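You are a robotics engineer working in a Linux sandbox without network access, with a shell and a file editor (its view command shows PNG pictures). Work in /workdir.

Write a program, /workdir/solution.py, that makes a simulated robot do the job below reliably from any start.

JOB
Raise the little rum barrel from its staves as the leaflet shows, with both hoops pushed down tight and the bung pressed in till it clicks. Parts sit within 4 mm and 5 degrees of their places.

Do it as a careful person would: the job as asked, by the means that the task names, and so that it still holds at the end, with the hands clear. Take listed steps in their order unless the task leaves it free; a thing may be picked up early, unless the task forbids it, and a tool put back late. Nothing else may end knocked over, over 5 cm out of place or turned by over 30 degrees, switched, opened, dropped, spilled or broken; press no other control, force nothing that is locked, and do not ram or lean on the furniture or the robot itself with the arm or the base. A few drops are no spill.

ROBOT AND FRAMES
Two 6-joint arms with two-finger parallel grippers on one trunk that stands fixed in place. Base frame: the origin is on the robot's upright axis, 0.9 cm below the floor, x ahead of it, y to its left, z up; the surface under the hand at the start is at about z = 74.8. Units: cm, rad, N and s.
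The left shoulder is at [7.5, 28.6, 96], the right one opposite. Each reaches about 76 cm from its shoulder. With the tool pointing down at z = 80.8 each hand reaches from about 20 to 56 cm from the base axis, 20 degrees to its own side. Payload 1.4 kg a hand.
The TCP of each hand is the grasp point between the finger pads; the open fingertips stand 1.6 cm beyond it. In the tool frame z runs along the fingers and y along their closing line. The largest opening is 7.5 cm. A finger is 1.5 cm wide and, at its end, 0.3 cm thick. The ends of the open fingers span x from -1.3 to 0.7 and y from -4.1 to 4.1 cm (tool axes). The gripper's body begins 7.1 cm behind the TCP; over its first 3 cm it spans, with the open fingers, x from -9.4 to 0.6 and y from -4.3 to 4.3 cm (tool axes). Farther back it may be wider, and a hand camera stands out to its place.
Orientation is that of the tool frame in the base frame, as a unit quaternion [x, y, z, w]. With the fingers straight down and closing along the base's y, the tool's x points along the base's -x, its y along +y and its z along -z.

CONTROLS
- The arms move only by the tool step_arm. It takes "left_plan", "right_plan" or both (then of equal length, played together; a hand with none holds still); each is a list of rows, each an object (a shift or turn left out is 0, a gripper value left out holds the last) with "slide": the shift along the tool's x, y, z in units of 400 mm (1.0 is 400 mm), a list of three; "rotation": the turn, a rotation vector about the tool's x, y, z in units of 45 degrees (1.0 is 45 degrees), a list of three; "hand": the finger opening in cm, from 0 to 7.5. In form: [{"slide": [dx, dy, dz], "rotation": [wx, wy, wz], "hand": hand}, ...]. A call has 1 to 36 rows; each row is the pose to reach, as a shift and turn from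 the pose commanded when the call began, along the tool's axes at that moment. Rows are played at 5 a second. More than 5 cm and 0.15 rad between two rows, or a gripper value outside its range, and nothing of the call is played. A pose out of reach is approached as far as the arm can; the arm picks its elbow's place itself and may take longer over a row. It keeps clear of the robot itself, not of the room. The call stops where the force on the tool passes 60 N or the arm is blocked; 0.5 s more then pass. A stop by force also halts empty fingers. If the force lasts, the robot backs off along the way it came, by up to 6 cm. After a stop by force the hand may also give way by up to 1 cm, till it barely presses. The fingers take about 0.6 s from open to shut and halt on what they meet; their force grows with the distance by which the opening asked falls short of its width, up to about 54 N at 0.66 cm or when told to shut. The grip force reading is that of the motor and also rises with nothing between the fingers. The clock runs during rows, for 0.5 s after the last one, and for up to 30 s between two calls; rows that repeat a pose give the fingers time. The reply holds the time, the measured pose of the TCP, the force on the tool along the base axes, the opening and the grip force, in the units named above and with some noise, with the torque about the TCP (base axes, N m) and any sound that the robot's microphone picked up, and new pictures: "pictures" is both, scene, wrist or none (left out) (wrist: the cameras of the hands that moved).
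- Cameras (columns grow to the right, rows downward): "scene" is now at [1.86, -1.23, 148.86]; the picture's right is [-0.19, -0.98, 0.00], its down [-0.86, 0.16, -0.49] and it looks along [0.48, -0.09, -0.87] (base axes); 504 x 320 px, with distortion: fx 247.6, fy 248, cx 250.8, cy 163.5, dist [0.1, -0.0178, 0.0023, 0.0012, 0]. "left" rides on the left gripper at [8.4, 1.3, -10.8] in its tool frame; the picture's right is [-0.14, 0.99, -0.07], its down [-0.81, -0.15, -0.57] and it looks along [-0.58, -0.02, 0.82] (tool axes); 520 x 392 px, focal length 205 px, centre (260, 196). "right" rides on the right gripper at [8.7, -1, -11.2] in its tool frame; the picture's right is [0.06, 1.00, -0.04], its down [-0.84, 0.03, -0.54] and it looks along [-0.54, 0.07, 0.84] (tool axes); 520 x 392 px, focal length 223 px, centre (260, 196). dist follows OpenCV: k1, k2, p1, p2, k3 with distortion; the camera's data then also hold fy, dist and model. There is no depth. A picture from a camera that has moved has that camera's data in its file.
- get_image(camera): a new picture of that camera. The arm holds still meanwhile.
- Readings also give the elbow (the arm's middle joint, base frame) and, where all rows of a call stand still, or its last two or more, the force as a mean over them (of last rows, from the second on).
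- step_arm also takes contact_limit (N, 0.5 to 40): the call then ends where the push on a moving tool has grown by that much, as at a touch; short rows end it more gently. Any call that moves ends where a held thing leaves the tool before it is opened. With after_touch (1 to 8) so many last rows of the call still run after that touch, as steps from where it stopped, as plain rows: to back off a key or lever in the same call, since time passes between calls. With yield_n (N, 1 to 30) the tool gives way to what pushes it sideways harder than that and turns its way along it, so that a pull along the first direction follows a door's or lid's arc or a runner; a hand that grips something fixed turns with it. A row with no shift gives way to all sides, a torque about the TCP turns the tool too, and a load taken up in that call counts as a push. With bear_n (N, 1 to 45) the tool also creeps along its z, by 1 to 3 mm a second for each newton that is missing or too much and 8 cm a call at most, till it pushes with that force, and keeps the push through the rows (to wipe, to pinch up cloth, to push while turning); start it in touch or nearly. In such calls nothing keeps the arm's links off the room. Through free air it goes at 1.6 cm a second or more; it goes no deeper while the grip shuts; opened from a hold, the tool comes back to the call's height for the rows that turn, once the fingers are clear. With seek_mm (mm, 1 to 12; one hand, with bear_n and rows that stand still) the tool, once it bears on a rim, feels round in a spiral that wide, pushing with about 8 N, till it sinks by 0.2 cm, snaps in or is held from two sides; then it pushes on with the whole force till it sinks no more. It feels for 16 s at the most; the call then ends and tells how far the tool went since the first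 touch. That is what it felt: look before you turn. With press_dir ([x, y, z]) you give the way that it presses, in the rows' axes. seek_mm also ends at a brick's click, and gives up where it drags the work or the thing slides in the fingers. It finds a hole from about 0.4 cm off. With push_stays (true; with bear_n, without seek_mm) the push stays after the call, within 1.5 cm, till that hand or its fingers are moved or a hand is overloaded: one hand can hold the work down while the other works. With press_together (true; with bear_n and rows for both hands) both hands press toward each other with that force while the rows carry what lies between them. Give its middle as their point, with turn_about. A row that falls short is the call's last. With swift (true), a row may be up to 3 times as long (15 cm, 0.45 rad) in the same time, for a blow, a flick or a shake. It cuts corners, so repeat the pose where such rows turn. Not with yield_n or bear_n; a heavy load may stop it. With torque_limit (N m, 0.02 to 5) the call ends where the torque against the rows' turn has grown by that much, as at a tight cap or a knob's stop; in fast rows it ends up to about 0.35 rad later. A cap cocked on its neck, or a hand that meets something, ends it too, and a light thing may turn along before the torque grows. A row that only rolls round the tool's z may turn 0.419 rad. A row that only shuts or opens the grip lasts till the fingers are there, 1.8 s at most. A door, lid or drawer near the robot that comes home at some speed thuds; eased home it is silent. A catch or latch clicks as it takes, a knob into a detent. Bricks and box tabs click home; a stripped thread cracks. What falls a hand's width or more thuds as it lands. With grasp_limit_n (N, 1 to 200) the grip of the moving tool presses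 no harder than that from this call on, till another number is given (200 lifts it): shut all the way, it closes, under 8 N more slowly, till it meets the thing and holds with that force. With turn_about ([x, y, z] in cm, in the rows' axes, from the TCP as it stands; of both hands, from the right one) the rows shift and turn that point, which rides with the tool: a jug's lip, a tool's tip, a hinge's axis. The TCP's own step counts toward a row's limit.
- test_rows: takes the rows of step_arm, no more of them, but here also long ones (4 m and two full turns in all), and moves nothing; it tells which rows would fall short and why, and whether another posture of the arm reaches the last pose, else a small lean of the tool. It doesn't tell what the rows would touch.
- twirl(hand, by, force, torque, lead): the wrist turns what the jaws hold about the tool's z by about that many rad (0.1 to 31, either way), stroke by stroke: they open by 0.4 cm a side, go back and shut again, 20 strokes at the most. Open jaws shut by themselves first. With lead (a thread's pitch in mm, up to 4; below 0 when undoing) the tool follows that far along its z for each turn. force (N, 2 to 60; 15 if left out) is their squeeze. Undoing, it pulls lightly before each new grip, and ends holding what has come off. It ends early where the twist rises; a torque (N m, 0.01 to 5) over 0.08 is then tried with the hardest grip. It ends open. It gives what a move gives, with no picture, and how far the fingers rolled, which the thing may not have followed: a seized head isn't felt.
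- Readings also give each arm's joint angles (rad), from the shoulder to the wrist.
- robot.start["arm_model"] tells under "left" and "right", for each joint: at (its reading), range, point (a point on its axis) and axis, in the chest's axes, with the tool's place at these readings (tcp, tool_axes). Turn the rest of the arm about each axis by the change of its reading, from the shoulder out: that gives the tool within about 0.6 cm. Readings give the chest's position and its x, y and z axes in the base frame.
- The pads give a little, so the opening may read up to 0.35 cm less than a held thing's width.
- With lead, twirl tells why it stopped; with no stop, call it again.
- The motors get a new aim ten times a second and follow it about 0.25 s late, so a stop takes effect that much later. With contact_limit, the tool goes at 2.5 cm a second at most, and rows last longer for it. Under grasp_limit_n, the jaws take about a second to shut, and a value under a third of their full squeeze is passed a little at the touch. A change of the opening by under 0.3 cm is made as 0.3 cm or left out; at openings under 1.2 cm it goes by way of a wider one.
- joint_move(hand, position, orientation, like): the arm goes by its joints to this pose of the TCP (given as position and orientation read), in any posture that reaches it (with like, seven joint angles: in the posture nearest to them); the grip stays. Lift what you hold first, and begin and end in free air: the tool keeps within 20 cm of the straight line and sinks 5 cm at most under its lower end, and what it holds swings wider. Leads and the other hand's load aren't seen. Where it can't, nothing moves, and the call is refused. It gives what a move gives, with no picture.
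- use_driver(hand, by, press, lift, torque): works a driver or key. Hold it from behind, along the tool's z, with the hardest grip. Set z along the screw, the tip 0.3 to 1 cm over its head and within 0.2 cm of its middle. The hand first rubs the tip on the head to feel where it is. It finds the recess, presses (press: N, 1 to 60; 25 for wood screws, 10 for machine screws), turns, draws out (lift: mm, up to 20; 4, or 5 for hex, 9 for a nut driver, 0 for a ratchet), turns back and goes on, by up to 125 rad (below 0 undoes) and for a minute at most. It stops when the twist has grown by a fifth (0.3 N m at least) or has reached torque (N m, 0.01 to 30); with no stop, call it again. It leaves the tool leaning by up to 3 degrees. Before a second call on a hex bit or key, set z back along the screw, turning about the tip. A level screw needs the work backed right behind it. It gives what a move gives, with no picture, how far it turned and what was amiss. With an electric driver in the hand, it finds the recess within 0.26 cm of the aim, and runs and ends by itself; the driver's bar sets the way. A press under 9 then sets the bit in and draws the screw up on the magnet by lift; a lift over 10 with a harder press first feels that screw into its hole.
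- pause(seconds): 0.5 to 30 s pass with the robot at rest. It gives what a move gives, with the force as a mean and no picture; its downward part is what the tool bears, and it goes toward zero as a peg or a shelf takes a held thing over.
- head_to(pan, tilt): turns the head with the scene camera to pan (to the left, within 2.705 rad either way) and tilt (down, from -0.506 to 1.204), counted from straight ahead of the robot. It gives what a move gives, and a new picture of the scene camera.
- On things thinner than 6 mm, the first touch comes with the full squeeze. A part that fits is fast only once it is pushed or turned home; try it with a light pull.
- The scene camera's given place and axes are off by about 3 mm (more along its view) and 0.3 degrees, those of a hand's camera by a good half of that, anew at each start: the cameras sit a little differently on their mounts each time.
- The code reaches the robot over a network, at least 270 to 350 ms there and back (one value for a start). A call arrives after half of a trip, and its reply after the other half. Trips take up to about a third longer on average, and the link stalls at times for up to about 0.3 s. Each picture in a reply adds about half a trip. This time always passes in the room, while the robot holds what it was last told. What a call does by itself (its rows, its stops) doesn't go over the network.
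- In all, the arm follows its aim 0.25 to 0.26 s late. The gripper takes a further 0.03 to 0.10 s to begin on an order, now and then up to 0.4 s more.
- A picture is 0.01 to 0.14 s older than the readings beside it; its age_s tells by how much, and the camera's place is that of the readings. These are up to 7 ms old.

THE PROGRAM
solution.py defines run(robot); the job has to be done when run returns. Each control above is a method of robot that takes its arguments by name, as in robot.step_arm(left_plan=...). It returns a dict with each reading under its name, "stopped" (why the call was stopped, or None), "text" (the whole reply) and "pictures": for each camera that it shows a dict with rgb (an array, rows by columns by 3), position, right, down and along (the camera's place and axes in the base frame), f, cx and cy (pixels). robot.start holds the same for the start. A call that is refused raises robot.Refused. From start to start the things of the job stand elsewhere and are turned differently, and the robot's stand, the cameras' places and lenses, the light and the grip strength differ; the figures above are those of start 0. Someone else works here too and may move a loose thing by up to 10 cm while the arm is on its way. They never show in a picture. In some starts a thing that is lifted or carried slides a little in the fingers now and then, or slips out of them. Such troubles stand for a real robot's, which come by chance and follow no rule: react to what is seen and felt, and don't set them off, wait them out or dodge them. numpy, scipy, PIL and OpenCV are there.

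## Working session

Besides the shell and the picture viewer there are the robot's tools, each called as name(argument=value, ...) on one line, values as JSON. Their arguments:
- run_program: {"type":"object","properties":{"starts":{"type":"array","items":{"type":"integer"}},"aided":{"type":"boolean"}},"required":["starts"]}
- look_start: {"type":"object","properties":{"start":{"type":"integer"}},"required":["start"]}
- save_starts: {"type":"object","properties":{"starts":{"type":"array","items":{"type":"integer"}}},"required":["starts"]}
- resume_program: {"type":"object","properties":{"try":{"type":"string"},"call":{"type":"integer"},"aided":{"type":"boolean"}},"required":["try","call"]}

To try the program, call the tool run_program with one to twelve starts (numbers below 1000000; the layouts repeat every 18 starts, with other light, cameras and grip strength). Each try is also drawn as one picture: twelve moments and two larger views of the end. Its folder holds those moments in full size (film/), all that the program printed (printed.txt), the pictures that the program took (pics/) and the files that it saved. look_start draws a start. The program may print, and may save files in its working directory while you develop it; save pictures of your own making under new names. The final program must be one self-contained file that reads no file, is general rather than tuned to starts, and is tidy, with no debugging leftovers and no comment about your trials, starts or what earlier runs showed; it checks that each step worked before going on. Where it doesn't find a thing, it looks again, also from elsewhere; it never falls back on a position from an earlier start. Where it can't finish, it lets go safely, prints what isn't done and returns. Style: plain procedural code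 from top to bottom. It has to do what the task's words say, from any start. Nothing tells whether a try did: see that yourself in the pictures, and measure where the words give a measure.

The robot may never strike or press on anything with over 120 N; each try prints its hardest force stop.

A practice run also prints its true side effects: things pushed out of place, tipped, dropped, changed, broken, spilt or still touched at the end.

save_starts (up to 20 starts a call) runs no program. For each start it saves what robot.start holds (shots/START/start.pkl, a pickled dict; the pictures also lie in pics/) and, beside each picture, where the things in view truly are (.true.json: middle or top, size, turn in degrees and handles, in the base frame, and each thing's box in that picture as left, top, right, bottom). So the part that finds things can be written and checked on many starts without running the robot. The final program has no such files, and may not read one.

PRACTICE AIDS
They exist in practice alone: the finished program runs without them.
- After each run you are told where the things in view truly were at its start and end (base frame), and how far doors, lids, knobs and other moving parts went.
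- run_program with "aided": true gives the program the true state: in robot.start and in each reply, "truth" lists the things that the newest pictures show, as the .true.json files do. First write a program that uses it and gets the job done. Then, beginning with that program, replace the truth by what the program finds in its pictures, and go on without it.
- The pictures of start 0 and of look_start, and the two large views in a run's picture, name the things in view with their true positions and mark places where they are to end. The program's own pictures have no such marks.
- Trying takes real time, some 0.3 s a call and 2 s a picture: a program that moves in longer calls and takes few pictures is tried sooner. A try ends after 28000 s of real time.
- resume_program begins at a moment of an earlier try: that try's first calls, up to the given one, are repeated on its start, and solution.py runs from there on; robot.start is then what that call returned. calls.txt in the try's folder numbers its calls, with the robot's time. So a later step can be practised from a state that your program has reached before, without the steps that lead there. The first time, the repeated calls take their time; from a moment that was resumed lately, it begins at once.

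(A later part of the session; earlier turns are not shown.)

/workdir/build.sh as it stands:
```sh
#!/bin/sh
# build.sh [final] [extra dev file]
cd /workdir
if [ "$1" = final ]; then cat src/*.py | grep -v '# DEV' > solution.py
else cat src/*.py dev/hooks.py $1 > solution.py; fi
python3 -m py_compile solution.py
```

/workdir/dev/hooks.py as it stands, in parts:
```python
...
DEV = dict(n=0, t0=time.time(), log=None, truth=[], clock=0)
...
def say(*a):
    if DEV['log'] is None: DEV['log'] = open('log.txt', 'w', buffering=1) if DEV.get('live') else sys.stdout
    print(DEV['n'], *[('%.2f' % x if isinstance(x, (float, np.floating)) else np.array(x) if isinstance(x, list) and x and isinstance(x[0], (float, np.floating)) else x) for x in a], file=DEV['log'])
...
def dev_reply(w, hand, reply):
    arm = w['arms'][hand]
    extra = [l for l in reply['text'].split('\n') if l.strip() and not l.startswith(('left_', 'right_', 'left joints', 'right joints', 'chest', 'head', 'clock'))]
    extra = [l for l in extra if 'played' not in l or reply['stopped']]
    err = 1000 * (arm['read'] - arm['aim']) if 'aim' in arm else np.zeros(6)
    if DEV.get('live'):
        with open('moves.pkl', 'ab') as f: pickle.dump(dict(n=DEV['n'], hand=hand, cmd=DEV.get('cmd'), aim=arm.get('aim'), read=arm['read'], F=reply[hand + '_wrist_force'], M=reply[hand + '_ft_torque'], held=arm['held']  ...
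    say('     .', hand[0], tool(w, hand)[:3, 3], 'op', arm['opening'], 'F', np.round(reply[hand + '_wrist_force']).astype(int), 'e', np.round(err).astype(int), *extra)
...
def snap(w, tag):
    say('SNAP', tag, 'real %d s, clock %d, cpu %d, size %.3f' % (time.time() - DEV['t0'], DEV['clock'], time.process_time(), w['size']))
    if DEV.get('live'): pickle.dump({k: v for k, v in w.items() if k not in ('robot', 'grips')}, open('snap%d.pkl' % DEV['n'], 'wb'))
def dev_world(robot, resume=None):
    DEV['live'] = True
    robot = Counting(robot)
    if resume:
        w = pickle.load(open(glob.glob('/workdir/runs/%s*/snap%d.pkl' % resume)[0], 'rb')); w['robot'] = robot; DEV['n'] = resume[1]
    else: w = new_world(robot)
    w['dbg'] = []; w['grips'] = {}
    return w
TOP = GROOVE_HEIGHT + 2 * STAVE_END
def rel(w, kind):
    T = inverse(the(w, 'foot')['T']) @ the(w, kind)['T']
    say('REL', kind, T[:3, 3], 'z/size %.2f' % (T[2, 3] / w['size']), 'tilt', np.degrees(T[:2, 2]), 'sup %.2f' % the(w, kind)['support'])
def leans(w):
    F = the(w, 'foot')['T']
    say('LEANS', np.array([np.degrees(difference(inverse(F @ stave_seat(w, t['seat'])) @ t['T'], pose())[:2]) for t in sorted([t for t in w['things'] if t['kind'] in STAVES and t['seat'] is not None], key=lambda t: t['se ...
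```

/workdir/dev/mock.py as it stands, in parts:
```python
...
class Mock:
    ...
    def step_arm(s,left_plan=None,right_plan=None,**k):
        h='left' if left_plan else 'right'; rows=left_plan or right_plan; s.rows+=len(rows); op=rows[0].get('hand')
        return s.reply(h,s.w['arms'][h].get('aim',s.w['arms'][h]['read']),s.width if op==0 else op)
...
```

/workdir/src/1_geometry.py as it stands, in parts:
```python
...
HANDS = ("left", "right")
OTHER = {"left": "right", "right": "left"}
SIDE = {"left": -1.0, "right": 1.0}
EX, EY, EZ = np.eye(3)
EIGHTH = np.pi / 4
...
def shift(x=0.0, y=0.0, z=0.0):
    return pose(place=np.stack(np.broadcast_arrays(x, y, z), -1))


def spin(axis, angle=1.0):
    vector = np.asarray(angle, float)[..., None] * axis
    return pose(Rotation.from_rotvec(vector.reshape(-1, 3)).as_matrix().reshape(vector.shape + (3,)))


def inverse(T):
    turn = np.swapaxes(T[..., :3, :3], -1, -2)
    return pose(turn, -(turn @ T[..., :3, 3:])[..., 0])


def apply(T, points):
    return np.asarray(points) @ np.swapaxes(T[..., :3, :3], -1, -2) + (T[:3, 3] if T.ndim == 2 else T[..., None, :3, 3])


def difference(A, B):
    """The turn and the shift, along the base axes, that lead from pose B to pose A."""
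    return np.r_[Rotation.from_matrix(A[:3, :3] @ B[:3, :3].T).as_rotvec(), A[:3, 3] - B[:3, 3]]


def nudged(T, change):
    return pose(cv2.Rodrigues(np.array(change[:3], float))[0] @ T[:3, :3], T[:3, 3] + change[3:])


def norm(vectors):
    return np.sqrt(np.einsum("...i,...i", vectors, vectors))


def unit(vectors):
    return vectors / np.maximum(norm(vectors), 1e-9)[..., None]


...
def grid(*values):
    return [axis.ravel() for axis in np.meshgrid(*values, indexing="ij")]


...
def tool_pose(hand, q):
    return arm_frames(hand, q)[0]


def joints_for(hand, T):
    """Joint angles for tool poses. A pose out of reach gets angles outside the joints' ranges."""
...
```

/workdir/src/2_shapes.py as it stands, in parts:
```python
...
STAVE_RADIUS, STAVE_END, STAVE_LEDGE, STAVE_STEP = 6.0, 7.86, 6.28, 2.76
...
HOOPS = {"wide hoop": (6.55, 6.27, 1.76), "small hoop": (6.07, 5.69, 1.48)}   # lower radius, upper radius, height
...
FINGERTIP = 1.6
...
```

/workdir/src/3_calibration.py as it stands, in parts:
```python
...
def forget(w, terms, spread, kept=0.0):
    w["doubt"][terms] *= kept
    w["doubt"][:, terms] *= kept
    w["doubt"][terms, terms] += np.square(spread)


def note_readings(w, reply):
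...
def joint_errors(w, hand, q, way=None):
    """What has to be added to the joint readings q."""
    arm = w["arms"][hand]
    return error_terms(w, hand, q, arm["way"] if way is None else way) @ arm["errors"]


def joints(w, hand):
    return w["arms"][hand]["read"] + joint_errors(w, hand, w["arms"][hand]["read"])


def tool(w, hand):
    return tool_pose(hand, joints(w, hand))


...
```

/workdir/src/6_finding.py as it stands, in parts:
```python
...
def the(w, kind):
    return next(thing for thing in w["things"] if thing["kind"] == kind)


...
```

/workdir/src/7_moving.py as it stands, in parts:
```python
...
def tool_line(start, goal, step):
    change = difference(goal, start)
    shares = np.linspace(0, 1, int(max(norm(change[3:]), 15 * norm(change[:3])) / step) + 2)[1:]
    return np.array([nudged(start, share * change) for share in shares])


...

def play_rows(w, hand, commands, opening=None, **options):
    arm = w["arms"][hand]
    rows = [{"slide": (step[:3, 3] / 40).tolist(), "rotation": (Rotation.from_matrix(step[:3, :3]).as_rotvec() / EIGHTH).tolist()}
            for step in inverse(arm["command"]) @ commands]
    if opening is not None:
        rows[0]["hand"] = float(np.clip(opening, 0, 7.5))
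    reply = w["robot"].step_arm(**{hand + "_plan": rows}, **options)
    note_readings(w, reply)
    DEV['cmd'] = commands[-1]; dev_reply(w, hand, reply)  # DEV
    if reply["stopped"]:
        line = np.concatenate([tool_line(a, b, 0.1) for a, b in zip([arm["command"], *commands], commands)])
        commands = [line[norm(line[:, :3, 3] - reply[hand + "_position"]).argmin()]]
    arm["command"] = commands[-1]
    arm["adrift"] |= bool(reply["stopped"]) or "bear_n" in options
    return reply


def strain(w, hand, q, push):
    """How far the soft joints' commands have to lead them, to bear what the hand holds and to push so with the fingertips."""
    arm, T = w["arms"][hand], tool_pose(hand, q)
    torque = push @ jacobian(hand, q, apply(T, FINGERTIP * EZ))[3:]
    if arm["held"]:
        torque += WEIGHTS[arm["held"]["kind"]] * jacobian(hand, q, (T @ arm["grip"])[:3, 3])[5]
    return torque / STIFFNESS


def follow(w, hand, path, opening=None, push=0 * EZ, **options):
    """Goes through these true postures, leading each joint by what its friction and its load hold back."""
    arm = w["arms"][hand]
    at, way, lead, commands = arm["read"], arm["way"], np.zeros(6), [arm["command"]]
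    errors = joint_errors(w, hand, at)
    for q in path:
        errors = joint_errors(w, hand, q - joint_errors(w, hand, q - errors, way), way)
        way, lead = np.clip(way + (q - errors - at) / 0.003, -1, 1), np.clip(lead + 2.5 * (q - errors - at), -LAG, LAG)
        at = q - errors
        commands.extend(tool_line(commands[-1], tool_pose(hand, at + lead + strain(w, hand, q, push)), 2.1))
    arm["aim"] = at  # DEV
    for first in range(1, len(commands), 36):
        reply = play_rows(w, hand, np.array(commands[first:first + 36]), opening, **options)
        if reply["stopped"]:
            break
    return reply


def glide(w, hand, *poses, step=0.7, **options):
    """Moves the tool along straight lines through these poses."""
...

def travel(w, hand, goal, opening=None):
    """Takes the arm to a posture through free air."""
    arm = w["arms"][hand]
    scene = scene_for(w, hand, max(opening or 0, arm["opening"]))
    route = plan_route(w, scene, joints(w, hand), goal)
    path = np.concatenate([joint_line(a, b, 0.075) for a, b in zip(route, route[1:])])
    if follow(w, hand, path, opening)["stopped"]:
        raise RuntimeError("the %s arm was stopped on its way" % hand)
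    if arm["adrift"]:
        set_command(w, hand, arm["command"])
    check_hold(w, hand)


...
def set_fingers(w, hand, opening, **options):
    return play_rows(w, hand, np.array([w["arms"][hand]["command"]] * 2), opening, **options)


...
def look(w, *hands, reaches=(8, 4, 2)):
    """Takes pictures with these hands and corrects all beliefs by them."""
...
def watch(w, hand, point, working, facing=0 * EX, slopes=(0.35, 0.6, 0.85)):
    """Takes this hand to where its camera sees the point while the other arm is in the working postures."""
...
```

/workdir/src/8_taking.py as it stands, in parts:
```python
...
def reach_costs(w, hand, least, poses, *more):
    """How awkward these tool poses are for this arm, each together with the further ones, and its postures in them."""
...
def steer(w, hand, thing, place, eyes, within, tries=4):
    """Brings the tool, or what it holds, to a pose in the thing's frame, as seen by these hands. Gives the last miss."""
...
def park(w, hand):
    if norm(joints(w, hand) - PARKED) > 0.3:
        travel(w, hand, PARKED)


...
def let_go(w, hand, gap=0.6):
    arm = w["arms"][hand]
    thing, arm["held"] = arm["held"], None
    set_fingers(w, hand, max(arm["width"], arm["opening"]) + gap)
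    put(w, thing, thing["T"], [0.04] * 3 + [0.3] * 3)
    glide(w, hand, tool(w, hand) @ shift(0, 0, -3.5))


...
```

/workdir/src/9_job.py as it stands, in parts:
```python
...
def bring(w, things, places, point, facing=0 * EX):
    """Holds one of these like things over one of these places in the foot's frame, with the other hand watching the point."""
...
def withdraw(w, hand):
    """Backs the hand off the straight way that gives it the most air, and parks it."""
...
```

```bash
cd /workdir && grep -v look runs/026*/log.txt | cut -c1-170 
```

```text
888      . l [41.59  5.31 93.38] op 0.00 F [-1  2  0] e [-2  2 -8  9 -4  0]
890   steer left miss 0.17 [-0.11 -0.03 -0.13] [-0.    0.12 -0.13]
891      . l [41.62  5.24 92.6 ] op 0.00 F [ 2 -1  1] e [ 0 -1 -3 -1 -3  0]
892      . r [41.77 -7.73 93.35] op 0.00 F [-4 -2  0] e [ 0 -4  2  3  5  3]
894   steer right miss 0.15 [ 0.07 -0.05 -0.12] [ 0.26 -0.03  0.27]
895      . r [41.87 -7.68 92.88] op 0.00 F [ 1 -1  3] e [ -1  -2 -14  16   6  -2]
896      . l [41.64  5.17 92.62] op 0.00 F [-1 -1 -2] e [-2  0  2 -9 -1  3]
896   tip r, z 5.78 1.52
897      . r [41.83 -7.7  92.81] op 0.00 F [3 1 4] e [-1 -1 -6  9  4 -3]
897   tip r, z 6.02 1.70
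899 REL wide hoop [-0.13 -0.51 14.93] z/size 15.04 tilt [0.14 0.59] sup 0.95
900      . l [41.5   5.03 92.41] op 0.00 F [-4  3  0] e [  5   3  10 -16  -6   0]
900   tip r, z 5.72 1.27
901      . r [41.76 -7.68 92.19] op 0.00 F [-2 -1  2] e [ 2  5  3  0  8 -3]
901   tip r, z 5.91 1.21
903 REL wide hoop [-0.11 -0.36 14.81] z/size 14.92 tilt [-0.13  0.59] sup 0.94
904      . l [41.34  4.87 91.46] op 0.00 F [-3  1  3] e [  6  22  10 -15  -4   6]
904   tip r, z 5.67 0.43
905      . r [41.5  -7.63 91.83] op 0.00 F [2 1 5] e [ 7  8  9 -3  3  2]
905   tip r, z 5.77 0.97
907 REL wide hoop [-0.07 -0.09 14.44] z/size 14.54 tilt [-0.01 -2.21] sup 0.92
908      . l [41.25  4.56 91.09] op 0.00 F [-1  1 10] e [  7  10  18 -26  -3   3]
908   tip r, z 5.47 0.73
909      . r [41.51 -7.57 91.74] op 0.00 F [-4 -3 10] e [  5  12   7  -8 -14   7]
909   tip r, z 5.60 0.95
911 REL wide hoop [-0.07 -0.04 14.3 ] z/size 14.40 tilt [ 0.74 -3.52] sup 0.94
912      . l [41.22  4.56 90.99] op 0.00 F [ 2  0 17] e [ 13  10   7 -12   2   5]
912   tip r, z 5.47 0.93
913      . r [41.47 -7.49 91.63] op 0.00 F [ 0 -4 13] e [  2  19   4  -8 -21   8]
913   tip r, z 5.51 0.84
915 REL wide hoop [-0.06 -0.06 14.22] z/size 14.32 tilt [ 1.43 -3.46] sup 0.93
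916      . l [41.15  4.71 90.79] op 0.00 F [ 2  1 21] e [  9   8  15 -17  -4   5]
916   tip r, z 5.63 0.83
917      . r [41.39 -7.5  91.48] op 0.00 F [ 3 -2 21] e [  2  17   8 -11 -19  16]
917   tip r, z 5.53 0.77
919 REL wide hoop [-0.05 -0.1  14.14] z/size 14.24 tilt [ 1.77 -3.24] sup 0.94
920      . l [41.27  4.69 90.96] op 0.00 F [-1  4 18] e [ 6 13 -2 -3 -9  6]
920   tip r, z 5.54 1.07
921      . r [41.35 -7.46 91.49] op 0.00 F [ 3 -1 21] e [  1  13  10 -14 -22  14]
921   tip r, z 5.52 0.88
923 REL wide hoop [-0.05 -0.11 14.1 ] z/size 14.20 tilt [ 1.69 -3.18] sup 0.93
923 LEANS [[0.3, 0.6, 0.6, -0.9, -0.8, -0.1, -0.1, -0.3], [0.6, 0.6, -0.0, -0.0, 0.6, -0.2, 0.6, 0.7]]
924      . l [40.62  6.43 94.14] op 0.00 F [-3  1 -2] e [  0   3  -2   2 -14   3]
925      . r [40.84 -8.95 95.02] op 0.00 F [ 0  0 -2] e [ 1  7 -7  5 -4  4]
927 REL wide hoop [-0.13 -0.08 14.1 ] z/size 14.20 tilt [ 1.63 -3.19] sup 0.30
927 SNAP pressed real 168 s, clock 1420, cpu 3, size 0.993
```

```bash
cd /workdir && python3 dev/lk.py 26 4 2.2 899-:180,80,345,230 907-:180,80,345,230 923-:180,80,345,230 927-:180,80,345,230
```

```text
(no output)
```

View /workdir/pics/m.png

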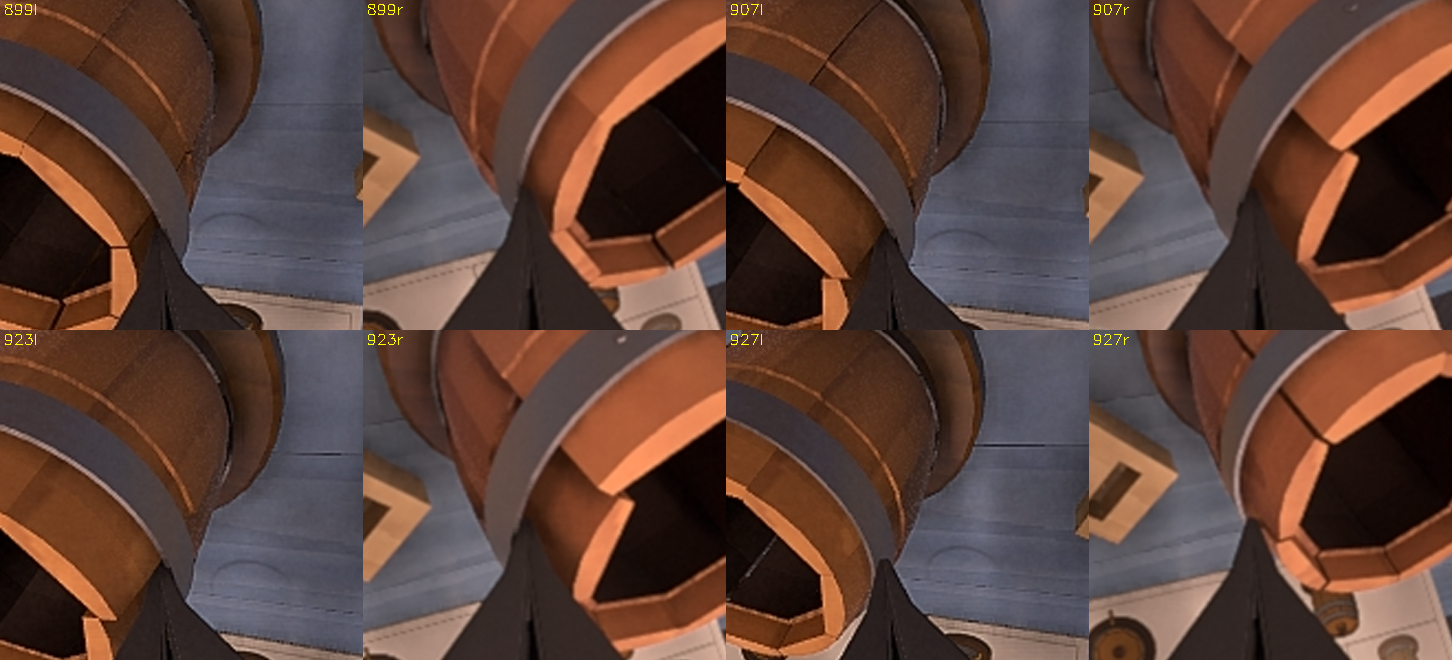

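```bash
cd /workdir && python3 - <<'E'
p='src/7_moving.py'; s=open(p).read()
a=s.index('def play_rows'); b=s.index('def strain')
s=s[:a]+'''def play_rows(w, plans, opening=None, **options):
    """Plays, for each hand in the plans, its commanded poses."""
    for hand, commands in plans.items():
        rows = options[hand + "_plan"] = [
            {"slide": (step[:3, 3] / 40).tolist(), "rotation": (Rotation.from_matrix(step[:3, :3]).as_rotvec() / EIGHTH).tolist()}
            for step in inverse(w["arms"][hand]["command"]) @ commands]
        if opening is not None:
            rows[0]["hand"] = float(np.clip(opening, 0, 7.5))
    reply = w["robot"].step_arm(**options)
    note_readings(w, reply)
    for hand, commands in plans.items():
        arm = w["arms"][hand]
        DEV['cmd'] = commands[-1]; dev_reply(w, hand, reply)  # DEV
        if reply["stopped"]:
            line = np.concatenate([tool_line(a, b, 0.1) for a, b in zip([arm["command"], *commands], commands)])
            commands = [line[norm(line[:, :3, 3] - reply[hand + "_position"]).argmin()]]
        arm["command"] = commands[-1]
        arm["adrift"] |= bool(reply["stopped"])
    return reply


'''+s[b:]
s=s.replace("play_rows(w, hand, np.array(commands[first:first + 36]), opening, **options)","play_rows(w, {hand: commands[first:first + 36]}, opening, **options)")
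s=s.replace('''play_rows(w, hand, np.array([w["arms"][hand]["command"]] * 2), opening, **options)''','''play_rows(w, {hand: [w["arms"][hand]["command"]] * 2}, opening, **options)''')
s=s.replace("def follow(w, hand, path, opening=None, push=0 * EZ, **options):","def follow(w, hand, path, opening=None, **options):").replace("strain(w, hand, q, push)), 2.1)","strain(w, hand, q)), 2.1)").replace("def strain(w, hand, q, push):","def strain(w, hand, q, push=0 * EZ):")
s=s.replace('''def travel(''','''def press(w, aims, pushes):
    """Lets these hands, aimed at these poses, push with these forces."""
    plans = {}
    for hand, T in aims.items():
        arm, q = w["arms"][hand], joints_for(hand, T)
        arm["aim"] = q - joint_errors(w, hand, arm["read"])  # DEV
        change = difference(tool_pose(hand, q - joint_errors(w, hand, arm["read"]) + strain(w, hand, q, pushes[hand])), arm["command"])
        plans[hand] = [nudged(arm["command"], share * change) for share in np.linspace(0.125, 1, 8)]
    return play_rows(w, plans)


def travel(''')
open(p,'w').write(s)
E
cat > dev/r3.py <<'E'
RESUME = ('024',866)
def rim_poses(w, kind):
    _, upper, height = HOOPS[kind]
    lean, yaw, slant = grid([0.42], [-1.0, -2.14], [-0.3, -0.15, 0, 0.15, 0.3])
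    tools = shift(0, w['size'] * upper + 0.1, w['size'] * height) @ spin(EX, np.pi - lean) @ spin(EY, -slant) @ spin(EZ, yaw) @ shift(0, 0, -FINGERTIP)
    return spin(EZ, np.arange(24) * np.pi / 12)[:, None] @ tools, 3 * abs(slant)
def run(robot):
    w = dev_world(robot, RESUME)
    try:
        foot = the(w, 'foot'); thing = the(w, 'wide hoop')
        tools, own = rim_poses(w, 'wide hoop')
        T = thing['T'] @ tools
        costs = {h: reach_costs(w, h, 0.1, T, shift(0, 0, -2.5) @ T, T @ shift(0, 0, -3))[0] + own - 0.5 * SIDE[h] * T[..., 1, 2] / 0.3 for h in HANDS}
        total = costs['left'].min(1) + np.roll(costs['right'].min(1), 12)
        say(total); k = total.argmin()
        place = {h: tools[n, costs[h][n].argmin()] for h, n in zip(HANDS, (k, k - 12))}
        for h in HANDS: park(w, h)
        for h in HANDS:
            travel(w, h, joints_for(h, thing['T'] @ place[h] @ shift(0, 0, -3)), 0); say(joints(w, h), tool(w, h)[:3, 0])
        look(w, *HANDS)
        for h in HANDS:
            steer(w, h, thing, place[h] @ shift(0, 0, -0.6), HANDS, 0.12, 3)
        w['place'] = place; snap(w, 'ready')
        for h in HANDS: glide(w, h, thing['T'] @ place[h] @ shift(0, 0, 0.3), step=0.3)
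        inward = {h: unit(-place[h][:3, 3] * [1, 1, 0]) for h in HANDS}
        for force in (2, 5, 10, 15, 20, 25, 25):
            press(w, {h: thing['T'] @ place[h] for h in HANDS}, {h: force * (0.3 * thing['T'][:3, :3] @ inward[h] - EZ) for h in HANDS})
            forget(w, thing['terms'], [0.05] * 3 + [0.3, 0.3, 0.6], 1.0)
            look(w, *HANDS, reaches=(20, 12, 7, 4, 2)); rel(w, 'wide hoop')
            tips = np.array([apply(inverse(thing['T']) @ tool(w, h), FINGERTIP * EZ) for h in HANDS])
            say('  tip r, z', norm(tips[:, :2]), tips[:, 2])
            if tips[:, 2].min() < 0: break
        leans(w)
        for h in HANDS: glide(w, h, thing['T'] @ place[h] @ shift(0, 0, -3))
        look(w, *HANDS, reaches=(12, 7, 4, 2)); rel(w, 'wide hoop')
        snap(w, 'pressed')
    except Exception:
        say(traceback.format_exc())
E
./build.sh dev/r3.py
```

```text
(no output)
```

resume_program(try="024_start15", call=866, aided=true)

```text
start 15: the program ran to its end; ended at 1405 s after 39 calls; force stops 0; side effects: none; picture: runs/027_start15/film.png
truly, at the start (base frame, cm): barrel foot middle [41.9, -1.6, 77.1], turned -103.0 degrees; tap stave middle [26.6, 26.9, 76.1], turned 136.0 degrees; oak stave middle [58.6, 0.5, 75.7], turned 178.0 degrees; oak stave middle [24.4, 10.5, 75.7], turned 77.0 degrees; oak stave middle [52.4, 25.6, 75.7], turned 76.0 degrees; oak stave middle [48.6, -28.1, 75.7], turned -57.0 degrees; oak stave middle [28.5, -41.9, 75.7], turned 41.0 degrees; oak stave middle [28.8, -12.8, 75.7], turned -95.0 degrees; oak stave middle [59.1, -29.3, 76.5], turned -152.0 degrees; wide hoop middle [47.8, -40.3, 75.4], turned -76.0 degrees; small hoop middle [42.5, 43.4, 75.3], turned 172.0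 degrees; barrel head middle [27.3, -2.0, 75.7], turned -84.0 degrees; barrel bung middle [21.9, -15.8, 75.9], turned -93.0 degrees; bung block middle [35.4, -35.9, 75.6], turned -67.0 degrees; stave block middle [41.5, 20.3, 76.1], turned -111.0 degrees; stave block middle [45.1, -19.2, 76.1], turned -45.0 degrees
truly, at the end (base frame, cm): barrel foot middle [41.9, -1.6, 77.1], turned -103.0 degrees; tap stave middle [35.2, -0.3, 84.8], turned -104.0 degrees; oak stave middle [46.7, 1.0, 84.7], turned 122.0 degrees; oak stave middle [39.3, 2.7, 84.7], turned -148.0 degrees; oak stave middle [44.9, -6.4, 84.7], turned 32.0 degrees; oak stave middle [43.3, 3.3, 84.7], turned 168.0 degrees; oak stave middle [40.8, -7.1, 84.7], turned -13.0 degrees; oak stave middle [47.3, -3.0, 84.7], turned 76.0 degrees; oak stave middle [37.5, -4.7, 84.7], turned -59.0 degrees; wide hoop middle [42.4, -2.3, 89.4], turned -73.0 degrees; barrel head middle [27.3, -2.0, 75.7], turned -84.0 degrees; barrel bung middle [21.9, -15.8, 75.9], turned -93.0 degrees; stave block middle [45.1, -19.2, 76.1], turned -45.0 degrees; stave block middle [41.5, 20.3, 76.1], turned -111.0 degrees; bung block middle [35.4, -35.9, 75.6], turned -67.0 degrees; leaflet middle [74.6, -6.2, 88.6], turned -91.0 degrees
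```

```bash
cd /workdir && grep -v look runs/027*/log.txt | cut -c1-170 
```

```text
866 [-0.89 -0.41 -0.1    inf   inf   inf   inf   inf   inf   inf   inf   inf   inf   inf   inf   inf   inf   inf   inf   inf   inf  0.07 -0.22 -0.55]
867      . l [ 32.61  42.85 106.42] op 3.27 F [1 0 0] e [ 1  1 -2  7 -1  1]
868      . r [ 32.81 -42.76 106.5 ] op 0.96 F [ 3 -1  2] e [ 4 -6  4 -6 -2  0]
869      . l [41.84  7.   95.46] op 0.00 F [0 0 0] e [-1  2 -1 -1 -3  2]
869 [ 0.53  0.39  1.46  1.07  1.21 -1.54] [ 0.51  0.78 -0.35]
870      . r [42.29 -9.4  95.47] op 0.00 F [ 0 -1  0] e [ 0  2 -1  1  1  2]
870 [ 0.47  0.38  1.47  1.11  1.19 -1.66] [ 0.55 -0.76 -0.35]
873      . l [41.77  6.16 93.21] op 0.00 F [1 0 2] e [-2 -3  8 -4 -3  4]
875   steer left miss 0.19 [ 0.05 -0.16  0.1 ] [ 0.05 -0.28 -0.33]
876      . l [41.75  6.16 93.2 ] op 0.00 F [-3  1 -2] e [ 0 -3  8 -2  2  0]
878   steer left miss 0.21 [ 0.07 -0.18  0.1 ] [ 0.13  0.01 -0.15]
879      . l [41.78  6.14 93.35] op 0.00 F [-3  2 -2] e [-1 -3  2  3  2 -1]
881   steer left miss 0.11 [ 0.   -0.05 -0.1 ] [-0.01  0.03 -0.04]
882      . r [42.28 -8.46 93.22] op 0.00 F [1 0 2] e [-1  0  3 -2  1  1]
884   steer right miss 0.15 [0.07 0.12 0.05] [-0.08 -0.03  0.16]
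885      . r [42.17 -8.5  93.23] op 0.00 F [-5 -2 -3] e [-1  2 -2  9  0 -5]
887   steer right miss 0.21 [0.05 0.2  0.02] [-0.36 -0.03  0.  ]
888      . r [42.26 -8.45 93.34] op 0.00 F [ 0 -1  1] e [-1  0 -3  3 -1  4]
890   steer right miss 0.07 [ 0.01  0.04 -0.06] [ 0.04 -0.    0.2 ]
890 SNAP ready real 28 s, clock 1384, cpu 1, size 0.993
891      . l [41.89  5.9  92.72] op 0.00 F [2 1 3] e [-3 -7  2  3  4  3]
892      . r [42.31 -8.32 92.47] op 0.00 F [ 0 -1  2] e [-3 -2  2  0 10  6]
893      . l [41.91  5.84 92.54] op 0.00 F [0 0 0] e [ -1   1   8 -10   1   5]
893      . r [42.24 -8.37 92.45] op 0.00 F [ 0 -1  1] e [ 0 -1 12 -9 11  9]
895 REL wide hoop [-0.28 -0.06 14.57] z/size 14.68 tilt [-3.14  1.48] sup 0.84
895   tip r, z [6.92 5.99] [1.49 1.94]
896      . l [41.36  5.35 91.44] op 0.00 F [-4  2 -2] e [  1  10  33 -11 -12  -1]
896      . r [42.17 -8.69 91.92] op 0.00 F [0 0 2] e [ 8  1  5  1 16  5]
898 REL wide hoop [-0.49  0.3  14.23] z/size 14.33 tilt [-5.49  3.84] sup 0.86
898   tip r, z [6.99 5.89] [0.3  1.83]
899      . l [41.08  5.15 90.78] op 0.00 F [-6  5  2] e [ -1  24  35  12 -18  -1]
899      . r [42.03 -9.28 90.63] op 0.00 F [ 0 -1  5] e [13  9 14  2 15  5]
901 REL wide hoop [-0.46  0.39 13.76] z/size 13.85 tilt [-8.63  6.99] sup 0.91
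901   tip r, z [6.93 6.34] [-0.45  1.77]
901 LEANS [[-0.2, 0.2, -0.6, -0.7, -0.4, 0.5, 0.8, 0.1], [0.9, -0.3, -0.7, -0.2, 1.5, 0.9, -0.4, 1.0]]
902      . l [42.7   5.12 95.6 ] op 0.00 F [-6  3 -2] e [ -2   8 -13  13  -2  -4]
903      . r [ 42.89 -11.04  92.78] op 0.00 F [-5  0 -2] e [ 2  1  4 -2  2 -1]
905 REL wide hoop [-0.45  0.37 13.76] z/size 13.86 tilt [-8.32  7.1 ] sup 0.89
905 SNAP pressed real 85 s, clock 1404, cpu 2, size 0.993
```

```bash
cd /workdir && python3 dev/lk.py 27 4 1.5 890-:140,30,390,230 895-:140,30,390,230 901-:140,30,390,230 905-:140,30,390,230
```

```text
(no output)
```

View /workdir/pics/m.png

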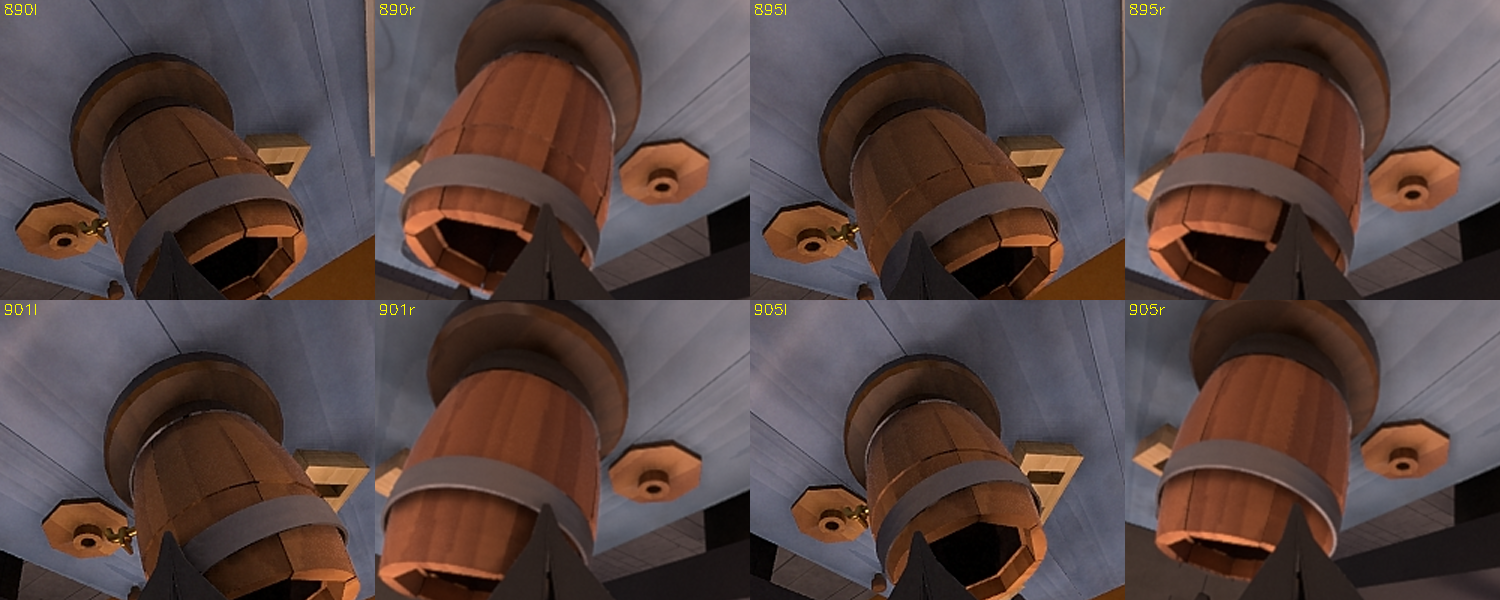

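```bash
cd /workdir && cat > dev/r3.py <<'E'
RESUME = ('027',905)
def press_rim(w, thing, force):
    foot = the(w, 'foot')
    _, upper, height = np.array(HOOPS[thing['kind']]) * w['size']
    bearing, lean, slant, yaw = grid(np.arange(24) * np.pi / 12, [-0.1, 0, 0.1, 0.2], np.arange(-0.45, 0.5, 0.15), np.arange(-0.9, 1, 0.3))
    rim = apply(inverse(foot['T']) @ thing['T'] @ spin(EZ, bearing), [[upper + 0.05, 0, height]])[:, 0]
    tools = shift(*rim.T) @ spin(EZ, np.arctan2(rim[:, 1], rim[:, 0])) @ spin(EY, np.pi + lean) @ spin(EX, slant) @ spin(EZ, yaw) @ shift(0, 0, -FINGERTIP)
    T = foot['T'] @ tools
    own = 3 * abs(lean) + 4 * slant ** 2 + 0.7 * yaw ** 2 - 3 * (rim[:, 2] - rim[:, 2].max()) / np.ptp(rim[:, 2])
    costs = {h: reach_costs(w, h, 0.08, T, shift(0, 0, -2) @ T, shift(0, 0, 3) @ T)[0] + own for h in HANDS}
    hand = min(HANDS, key=lambda h: costs[h].min()); k = costs[hand].argmin(); place = tools[k]
    out = unit(rim[k] * [1, 1, 0])
    say('press', hand, costs[hand][k], foot['T'][:3, :3] @ out, lean[k], slant[k], yaw[k])
    working = joints_for(hand, foot['T'] @ np.array([shift(*3 * EZ + 0.5 * out) @ place, place]))
    park(w, OTHER[hand])
    travel(w, hand, working[0], 0)
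    watch(w, OTHER[hand], apply(foot['T'], rim[k] - 3 * out), working, foot['T'][:3, :3] @ out)
    look(w, *HANDS, reaches=(12, 7, 4, 2))
    steer(w, hand, foot, shift(0, 0, 0.7) @ place, HANDS, 0.15, 3)
    glide(w, hand, foot['T'] @ shift(0, 0, -0.4) @ place, step=0.3)
    for f in (3, 8, 15, force, force):
        sunk = (inverse(foot['T']) @ tool(w, hand) - place)[2, 3]
        press(w, {hand: foot['T'] @ shift(0, 0, sunk) @ place}, {hand: f * (-0.1 * foot['T'][:3, :3] @ out - EZ)})
        forget(w, thing['terms'], [0.08] * 3 + [0.3, 0.3, 0.6], 1.0)
        look(w, *HANDS, reaches=(20, 12, 7, 4, 2)); rel(w, thing['kind'])
        tip = apply(inverse(thing['T']) @ tool(w, hand), FINGERTIP * EZ)
        say('  tip r, z', norm(tip[:2]), tip[2])
        if tip[2] < 0.7: break
    glide(w, hand, foot['T'] @ shift(*3 * EZ + 0.5 * out) @ place)
    look(w, *HANDS, reaches=(12, 7, 4, 2)); rel(w, thing['kind'])
    snap(w, 'pressed')
def run(robot):
    w = dev_world(robot, RESUME)
    try:
        for h in HANDS: withdraw(w, h)
        for k in range(3): press_rim(w, the(w, 'wide hoop'), 25)
        leans(w)
    except Exception:
        say(traceback.format_exc())
E
./build.sh dev/r3.py
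```

```text
(no output)
```

resume_program(try="027_start15", call=905, aided=true)

```text
start 15: the program ran to its end; ended at 1572 s after 97 calls; force stops 0; side effects: none; picture: runs/028_start15/film.png
truly, at the start (base frame, cm): barrel foot middle [41.9, -1.6, 77.1], turned -103.0 degrees; tap stave middle [26.6, 26.9, 76.1], turned 136.0 degrees; oak stave middle [58.6, 0.5, 75.7], turned 178.0 degrees; oak stave middle [24.4, 10.5, 75.7], turned 77.0 degrees; oak stave middle [52.4, 25.6, 75.7], turned 76.0 degrees; oak stave middle [48.6, -28.1, 75.7], turned -57.0 degrees; oak stave middle [28.5, -41.9, 75.7], turned 41.0 degrees; oak stave middle [28.8, -12.8, 75.7], turned -95.0 degrees; oak stave middle [59.1, -29.3, 76.5], turned -152.0 degrees; wide hoop middle [47.8, -40.3, 75.4], turned -76.0 degrees; small hoop middle [42.5, 43.4, 75.3], turned 172.0 degrees; barrel head middle [27.3, -2.0, 75.7], turned -84.0 degrees; barrel bung middle [21.9, -15.8, 75.9], turned -93.0 degrees; bung block middle [35.4, -35.9, 75.6], turned -67.0 degrees; stave block middle [41.5, 20.3, 76.1], turned -111.0 degrees; stave block middle [45.1, -19.2, 76.1], turned -45.0 degrees
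truly, at the end (base frame, cm): barrel foot middle [41.9, -1.6, 77.1], turned -103.0 degrees; tap stave middle [35.1, 0.0, 84.7], turned -103.0 degrees; oak stave middle [46.6, 1.2, 84.7], turned 122.0 degrees; oak stave middle [39.2, 2.9, 84.7], turned -148.0 degrees; oak stave middle [44.9, -6.2, 84.7], turned 32.0 degrees; oak stave middle [43.2, 3.5, 84.7], turned 167.0 degrees; oak stave middle [40.8, -6.9, 84.7], turned -13.0 degrees; oak stave middle [47.3, -2.8, 84.7], turned 77.0 degrees; oak stave middle [37.4, -4.5, 84.7], turned -59.0 degrees; wide hoop middle [42.1, -1.7, 88.4], turned -70.0 degrees; small hoop middle [42.5, 43.4, 75.3], turned 172.0 degrees; barrel head middle [27.3, -2.0, 75.7], turned -84.0 degrees; barrel bung middle [21.9, -15.8, 75.9], turned -93.0 degrees; stave block middle [45.1, -19.2, 76.1], turned -45.0 degrees; stave block middle [41.5, 20.3, 76.1], turned -111.0 degrees; leaflet middle [74.6, -6.2, 88.6], turned -91.0 degrees
```

```bash
cd /workdir && grep -v -E "look|steer" runs/028*/log.txt | cut -c1-170 
```

```text
906      . l [ 32.73  42.97 106.63] op 0.00 F [2 1 2] e [ 0  3 -7  5  2  0]
907      . r [ 32.72 -42.89 106.51] op 0.00 F [ 4 -1  2] e [ 3 -7  2 -3  5 -1]
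907 press right 0.55 [-0.74  0.67  0.  ] 0.00 0.30 -0.00
908      . r [37.04  1.94 95.75] op 0.00 F [ 0 -2 -1] e [ 0  0  2  2 -7  0]
909      . l [34.68 12.14 93.95] op 0.00 F [2 0 1] e [ 2 -5 -4 10  6  0]
912      . r [37.7   1.76 94.04] op 0.00 F [-2 -1  3] e [ 2 -4 -7 -1  8 -1]
915      . r [37.61  1.76 94.02] op 0.00 F [-1 -1  4] e [ 2 -5 -8  2  4  0]
918      . r [37.62  1.78 94.03] op 0.00 F [1 2 4] e [ 4 -5 -9  3  4  0]
921      . r [37.58  1.89 92.85] op 0.00 F [0 0 2] e [ 4 -6 -2 -5 -5  0]
922      . r [37.48  1.79 92.82] op 0.00 F [-2 -1  3] e [ 1 -2  5 -9 -3 -2]
924 REL wide hoop [-0.57  0.45 13.7 ] z/size 13.80 tilt [-7.73  6.42] sup 0.79
924   tip r, z 6.73 1.80
925      . r [37.27  1.8  92.72] op 0.00 F [-2  0  6] e [ 3  0  2  1 -7 -2]
927 REL wide hoop [-0.6   0.44 13.68] z/size 13.78 tilt [-7.54  6.62] sup 0.86
927   tip r, z 6.76 1.73
928      . r [36.55  1.76 90.85] op 0.00 F [2 4 9] e [  6  24  23  -4 -40   2]
930 REL wide hoop [-0.23  0.22 13.18] z/size 13.28 tilt [-8.81 -2.4 ] sup 0.38
930   tip r, z 6.82 0.57
931      . r [37.21  1.71 95.65] op 0.00 F [ 0 -1 -2] e [ 3  0 10 -6  7  7]
933 REL wide hoop [-0.14  0.18 13.13] z/size 13.23 tilt [-8.97 -2.06] sup 0.38
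933 SNAP pressed real 155 s, clock 1456, cpu 3, size 0.993
933 press left 0.51 [-0.92 -0.4   0.  ] 0.00 -0.15 -0.30
934      . r [ 32.6  -42.96 106.5 ] op 0.00 F [ 2 -1  2] e [ 4 -3 -1  1 12  3]
935      . l [ 35.81  -0.91 102.26] op 0.00 F [-5  5 -3] e [-116 -158  -43   53 -171  297]
936      . l [35.86 -3.8  95.1 ] op 0.00 F [-2  3  0] e [-2  1 -2  3  0  0]
937      . r [ 31.18 -13.74  89.94] op 0.00 F [1 0 2] e [-2  4  0  7  1 -3]
940      . l [36.05 -3.68 93.13] op 0.00 F [ 0 -1  3] e [ 3 -2 -9 16 -5 -5]
943      . l [35.95 -3.7  93.  ] op 0.00 F [-2  0  3] e [ 3 -1 -7 15 -7 -1]
946      . l [35.93 -3.69 92.97] op 0.00 F [-1  0  2] e [ 2 -1 -6 14 -8  2]
949      . l [35.9  -3.65 92.08] op 0.00 F [-1  0  1] e [  2  -4 -11  24 -13   1]
950      . l [35.7  -3.48 91.49] op 0.00 F [0 0 0] e [  2   8   4  18 -16   1]
952 REL wide hoop [-0.07  0.14 12.8 ] z/size 12.89 tilt [-0.09 -1.26] sup 0.81
952   tip r, z 6.49 2.25
953      . l [35.46 -3.26 90.79] op 0.00 F [-1 -1  7] e [  3  10   3  29 -17   5]
955 REL wide hoop [-0.07  0.12 12.9 ] z/size 12.99 tilt [ 1.01 -0.16] sup 0.85
955   tip r, z 6.56 1.73
956      . l [35.47 -3.28 90.65] op 0.00 F [-1 -1 15] e [  3   5  -8  41 -15   5]
958 REL wide hoop [-0.13  0.11 12.88] z/size 12.97 tilt [ 1.2  -0.46] sup 0.86
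958   tip r, z 6.56 1.72
959      . l [35.31 -3.12 90.41] op 0.00 F [-3 -1 24] e [  3   1   6  35 -15   5]
961 REL wide hoop [-0.15  0.1  12.83] z/size 12.93 tilt [ 1.22 -0.77] sup 0.83
961   tip r, z 6.60 1.69
962      . l [35.44 -3.24 90.59] op 0.00 F [-3 -1 25] e [  3   1  -3  37 -12   5]
964 REL wide hoop [-0.15  0.12 12.88] z/size 12.98 tilt [ 1.5  -0.49] sup 0.80
964   tip r, z 6.55 1.69
965      . l [35.75 -3.81 95.09] op 0.00 F [-1  2 -2] e [ -2   5 -18  15  -1   4]
967 REL wide hoop [-0.13  0.11 12.88] z/size 12.97 tilt [ 1.52 -0.54] sup 0.80
967 SNAP pressed real 271 s, clock 1512, cpu 6, size 0.993
967 press right 0.60 [ 0.59 -0.81  0.  ] 0.00 -0.15 0.30
968      . l [ 33.55  42.21 106.26] op 0.00 F [3 0 3] e [ 42  22 -17   3   5 -45]
969      . l [ 32.8   43.06 106.48] op 0.00 F [ 1 -1  1] e [ 0  5 -9  3  6  1]
970      . r [45.83 -7.47 94.51] op 0.00 F [1 0 1] e [ 1 -2 -9  4  4  1]
971      . l [51.99  3.97 87.95] op 0.00 F [-7  0  0] e [ -38  -77   43    5   68 -114]
972      . l [51.68  1.95 86.33] op 0.00 F [-5  1  1] e [ 0 -4 -8 15  9 -2]
975      . r [45.47 -6.98 91.96] op 0.00 F [3 2 2] e [-1 -5  5 -8  1  0]
978      . r [45.51 -7.07 91.95] op 0.00 F [-3 -2  0] e [-2 -3  1 -4  5 -4]
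981      . r [45.53 -7.05 91.96] op 0.00 F [-2 -2  0] e [ -2  -6   7 -10   6   0]
984      . r [45.68 -6.93 91.15] op 0.00 F [1 0 2] e [-1 -3 -8 -2  6  1]
985      . r [45.68 -7.02 90.95] op 0.00 F [-2 -1  1] e [ -1  -1   9 -21  11  -1]
987 REL wide hoop [-0.   -0.02 12.71] z/size 12.81 tilt [1.31 0.42] sup 0.84
987   tip r, z 6.66 1.75
988      . r [45.69 -7.12 90.78] op 0.00 F [2 1 6] e [  0  -1   7 -15  15   2]
990 REL wide hoop [-0.09 -0.05 12.57] z/size 12.67 tilt [1.56 1.35] sup 0.86
990   tip r, z 6.65 1.85
991      . r [45.65 -7.31 90.55] op 0.00 F [ 1  0 12] e [  0   1   6 -10  28   2]
993 REL wide hoop [-0.07  0.12 12.41] z/size 12.51 tilt [0.62 0.69] sup 0.88
993   tip r, z 6.66 1.83
994      . r [45.5  -7.28 90.34] op 0.00 F [ 2 -2 22] e [ 0  0  7 -6 24  4]
996 REL wide hoop [-0.15  0.09 12.51] z/size 12.61 tilt [-0.06  0.2 ] sup 0.87
996   tip r, z 6.60 1.71
997      . r [45.71 -7.2  90.47] op 0.00 F [ 2 -2 23] e [ 1 -1  2 -9 24  7]
999 REL wide hoop [-0.16  0.   12.62] z/size 12.71 tilt [-0.8  0.1] sup 0.88
999   tip r, z 6.66 1.66
1000      . r [45.38 -7.56 93.59] op 0.00 F [-4 -1 -2] e [ 0 -1 15 -8  0  0]
1002 REL wide hoop [-0.06  0.05 12.62] z/size 12.71 tilt [-0.36  0.51] sup 0.78
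1002 SNAP pressed real 389 s, clock 1571, cpu 10, size 0.993
1002 LEANS [[0.2, -0.2, -0.0, -0.2, 0.2, 0.5, 0.4, 0.4], [-0.5, -0.5, 0.1, 0.3, 0.9, 0.8, -0.2, -0.3]]
```

```bash
cd /workdir && python3 - <<'E'
s=open('dev/r3.py').read()
s=s.replace("('027',905)","('028',1002)")
s=s[:s.index('def run')]+'''def run(robot):
    w = dev_world(robot, RESUME)
    try:
        for h in HANDS: withdraw(w, h)
        foot = the(w, 'foot')
        places = shift(0, 0, w['size'] * (TOP - STAVE_END + STAVE_LEDGE)) @ spin(EZ, np.arange(8) * EIGHTH)
        hand, thing, place = bring(w, [the(w, 'head')], places, w['size'] * TOP * EZ)
        w['place'] = place; snap(w, 'over')
        for h, n in ((2.4, 2), (1.9, 3), (1.0, 2), (0.3, 1), (-0.2, 2)):
            steer(w, hand, foot, shift(0, 0, h) @ place, HANDS, 0.12, n); rel(w, 'head')
        snap(w, 'down')
        let_go(w, hand)
        look(w, *HANDS, reaches=(12, 7, 4, 2)); rel(w, 'head'); leans(w)
        snap(w, 'dropped')
        for h in HANDS: withdraw(w, h)
        places = shift(0, 0, w['size'] * TOP - 0.5) @ spin(EZ, np.arange(24) * np.pi / 12)
        hand, thing, place = bring(w, [the(w, 'small hoop')], places, w['size'] * TOP * EZ)
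        w['place'] = place; snap(w, 'over')
        for h in (1.2, 0.5, 0):
            steer(w, hand, foot, shift(0, 0, h) @ place, HANDS, 0.15, 3); rel(w, 'small hoop')
        snap(w, 'down')
        let_go(w, hand)
        look(w, *HANDS, reaches=(20, 12, 7, 4, 2)); rel(w, 'small hoop'); leans(w)
        snap(w, 'dropped')
    except Exception:
        say(traceback.format_exc())
'''
open('dev/r3.py','w').write(s)
E
./build.sh dev/r3.py
```

```text
(no output)
```

resume_program(try="028_start15", call=1002, aided=true)

```text
start 15: the program ran to its end; ended at 1723 s after 96 calls; force stops 0; side effects: none; picture: runs/029_start15/film.png
truly, at the start (base frame, cm): barrel foot middle [41.9, -1.6, 77.1], turned -103.0 degrees; tap stave middle [26.6, 26.9, 76.1], turned 136.0 degrees; oak stave middle [58.6, 0.5, 75.7], turned 178.0 degrees; oak stave middle [24.4, 10.5, 75.7], turned 77.0 degrees; oak stave middle [52.4, 25.6, 75.7], turned 76.0 degrees; oak stave middle [48.6, -28.1, 75.7], turned -57.0 degrees; oak stave middle [28.5, -41.9, 75.7], turned 41.0 degrees; oak stave middle [28.8, -12.8, 75.7], turned -95.0 degrees; oak stave middle [59.1, -29.3, 76.5], turned -152.0 degrees; wide hoop middle [47.8, -40.3, 75.4], turned -76.0 degrees; small hoop middle [42.5, 43.4, 75.3], turned 172.0 degrees; barrel head middle [27.3, -2.0, 75.7], turned -84.0 degrees; barrel bung middle [21.9, -15.8, 75.9], turned -93.0 degrees; bung block middle [35.4, -35.9, 75.6], turned -67.0 degrees; stave block middle [41.5, 20.3, 76.1], turned -111.0 degrees; stave block middle [45.1, -19.2, 76.1], turned -45.0 degrees
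truly, at the end (base frame, cm): barrel foot middle [41.9, -1.6, 77.1], turned -103.0 degrees; tap stave middle [35.1, -0.1, 84.7], turned -103.0 degrees; oak stave middle [46.5, 1.2, 84.7], turned 122.0 degrees; oak stave middle [39.1, 2.9, 84.7], turned -148.0 degrees; oak stave middle [44.8, -6.2, 84.7], turned 33.0 degrees; oak stave middle [43.1, 3.6, 84.7], turned 167.0 degrees; oak stave middle [40.8, -6.9, 84.7], turned -13.0 degrees; oak stave middle [47.2, -2.8, 84.7], turned 77.0 degrees; oak stave middle [37.4, -4.5, 84.7], turned -58.0 degrees; wide hoop middle [41.9, -1.7, 88.4], turned -70.0 degrees; small hoop middle [42.2, -1.6, 92.6], turned 178.0 degrees; barrel head middle [41.9, -1.7, 92.8], turned -149.0 degrees; barrel bung middle [21.9, -15.8, 75.9], turned -93.0 degrees; stave block middle [45.1, -19.2, 76.1], turned -45.0 degrees; leaflet middle [74.6, -6.2, 88.6], turned -91.0 degrees; stave block middle [41.5, 20.3, 76.1], turned -111.0 degrees
```

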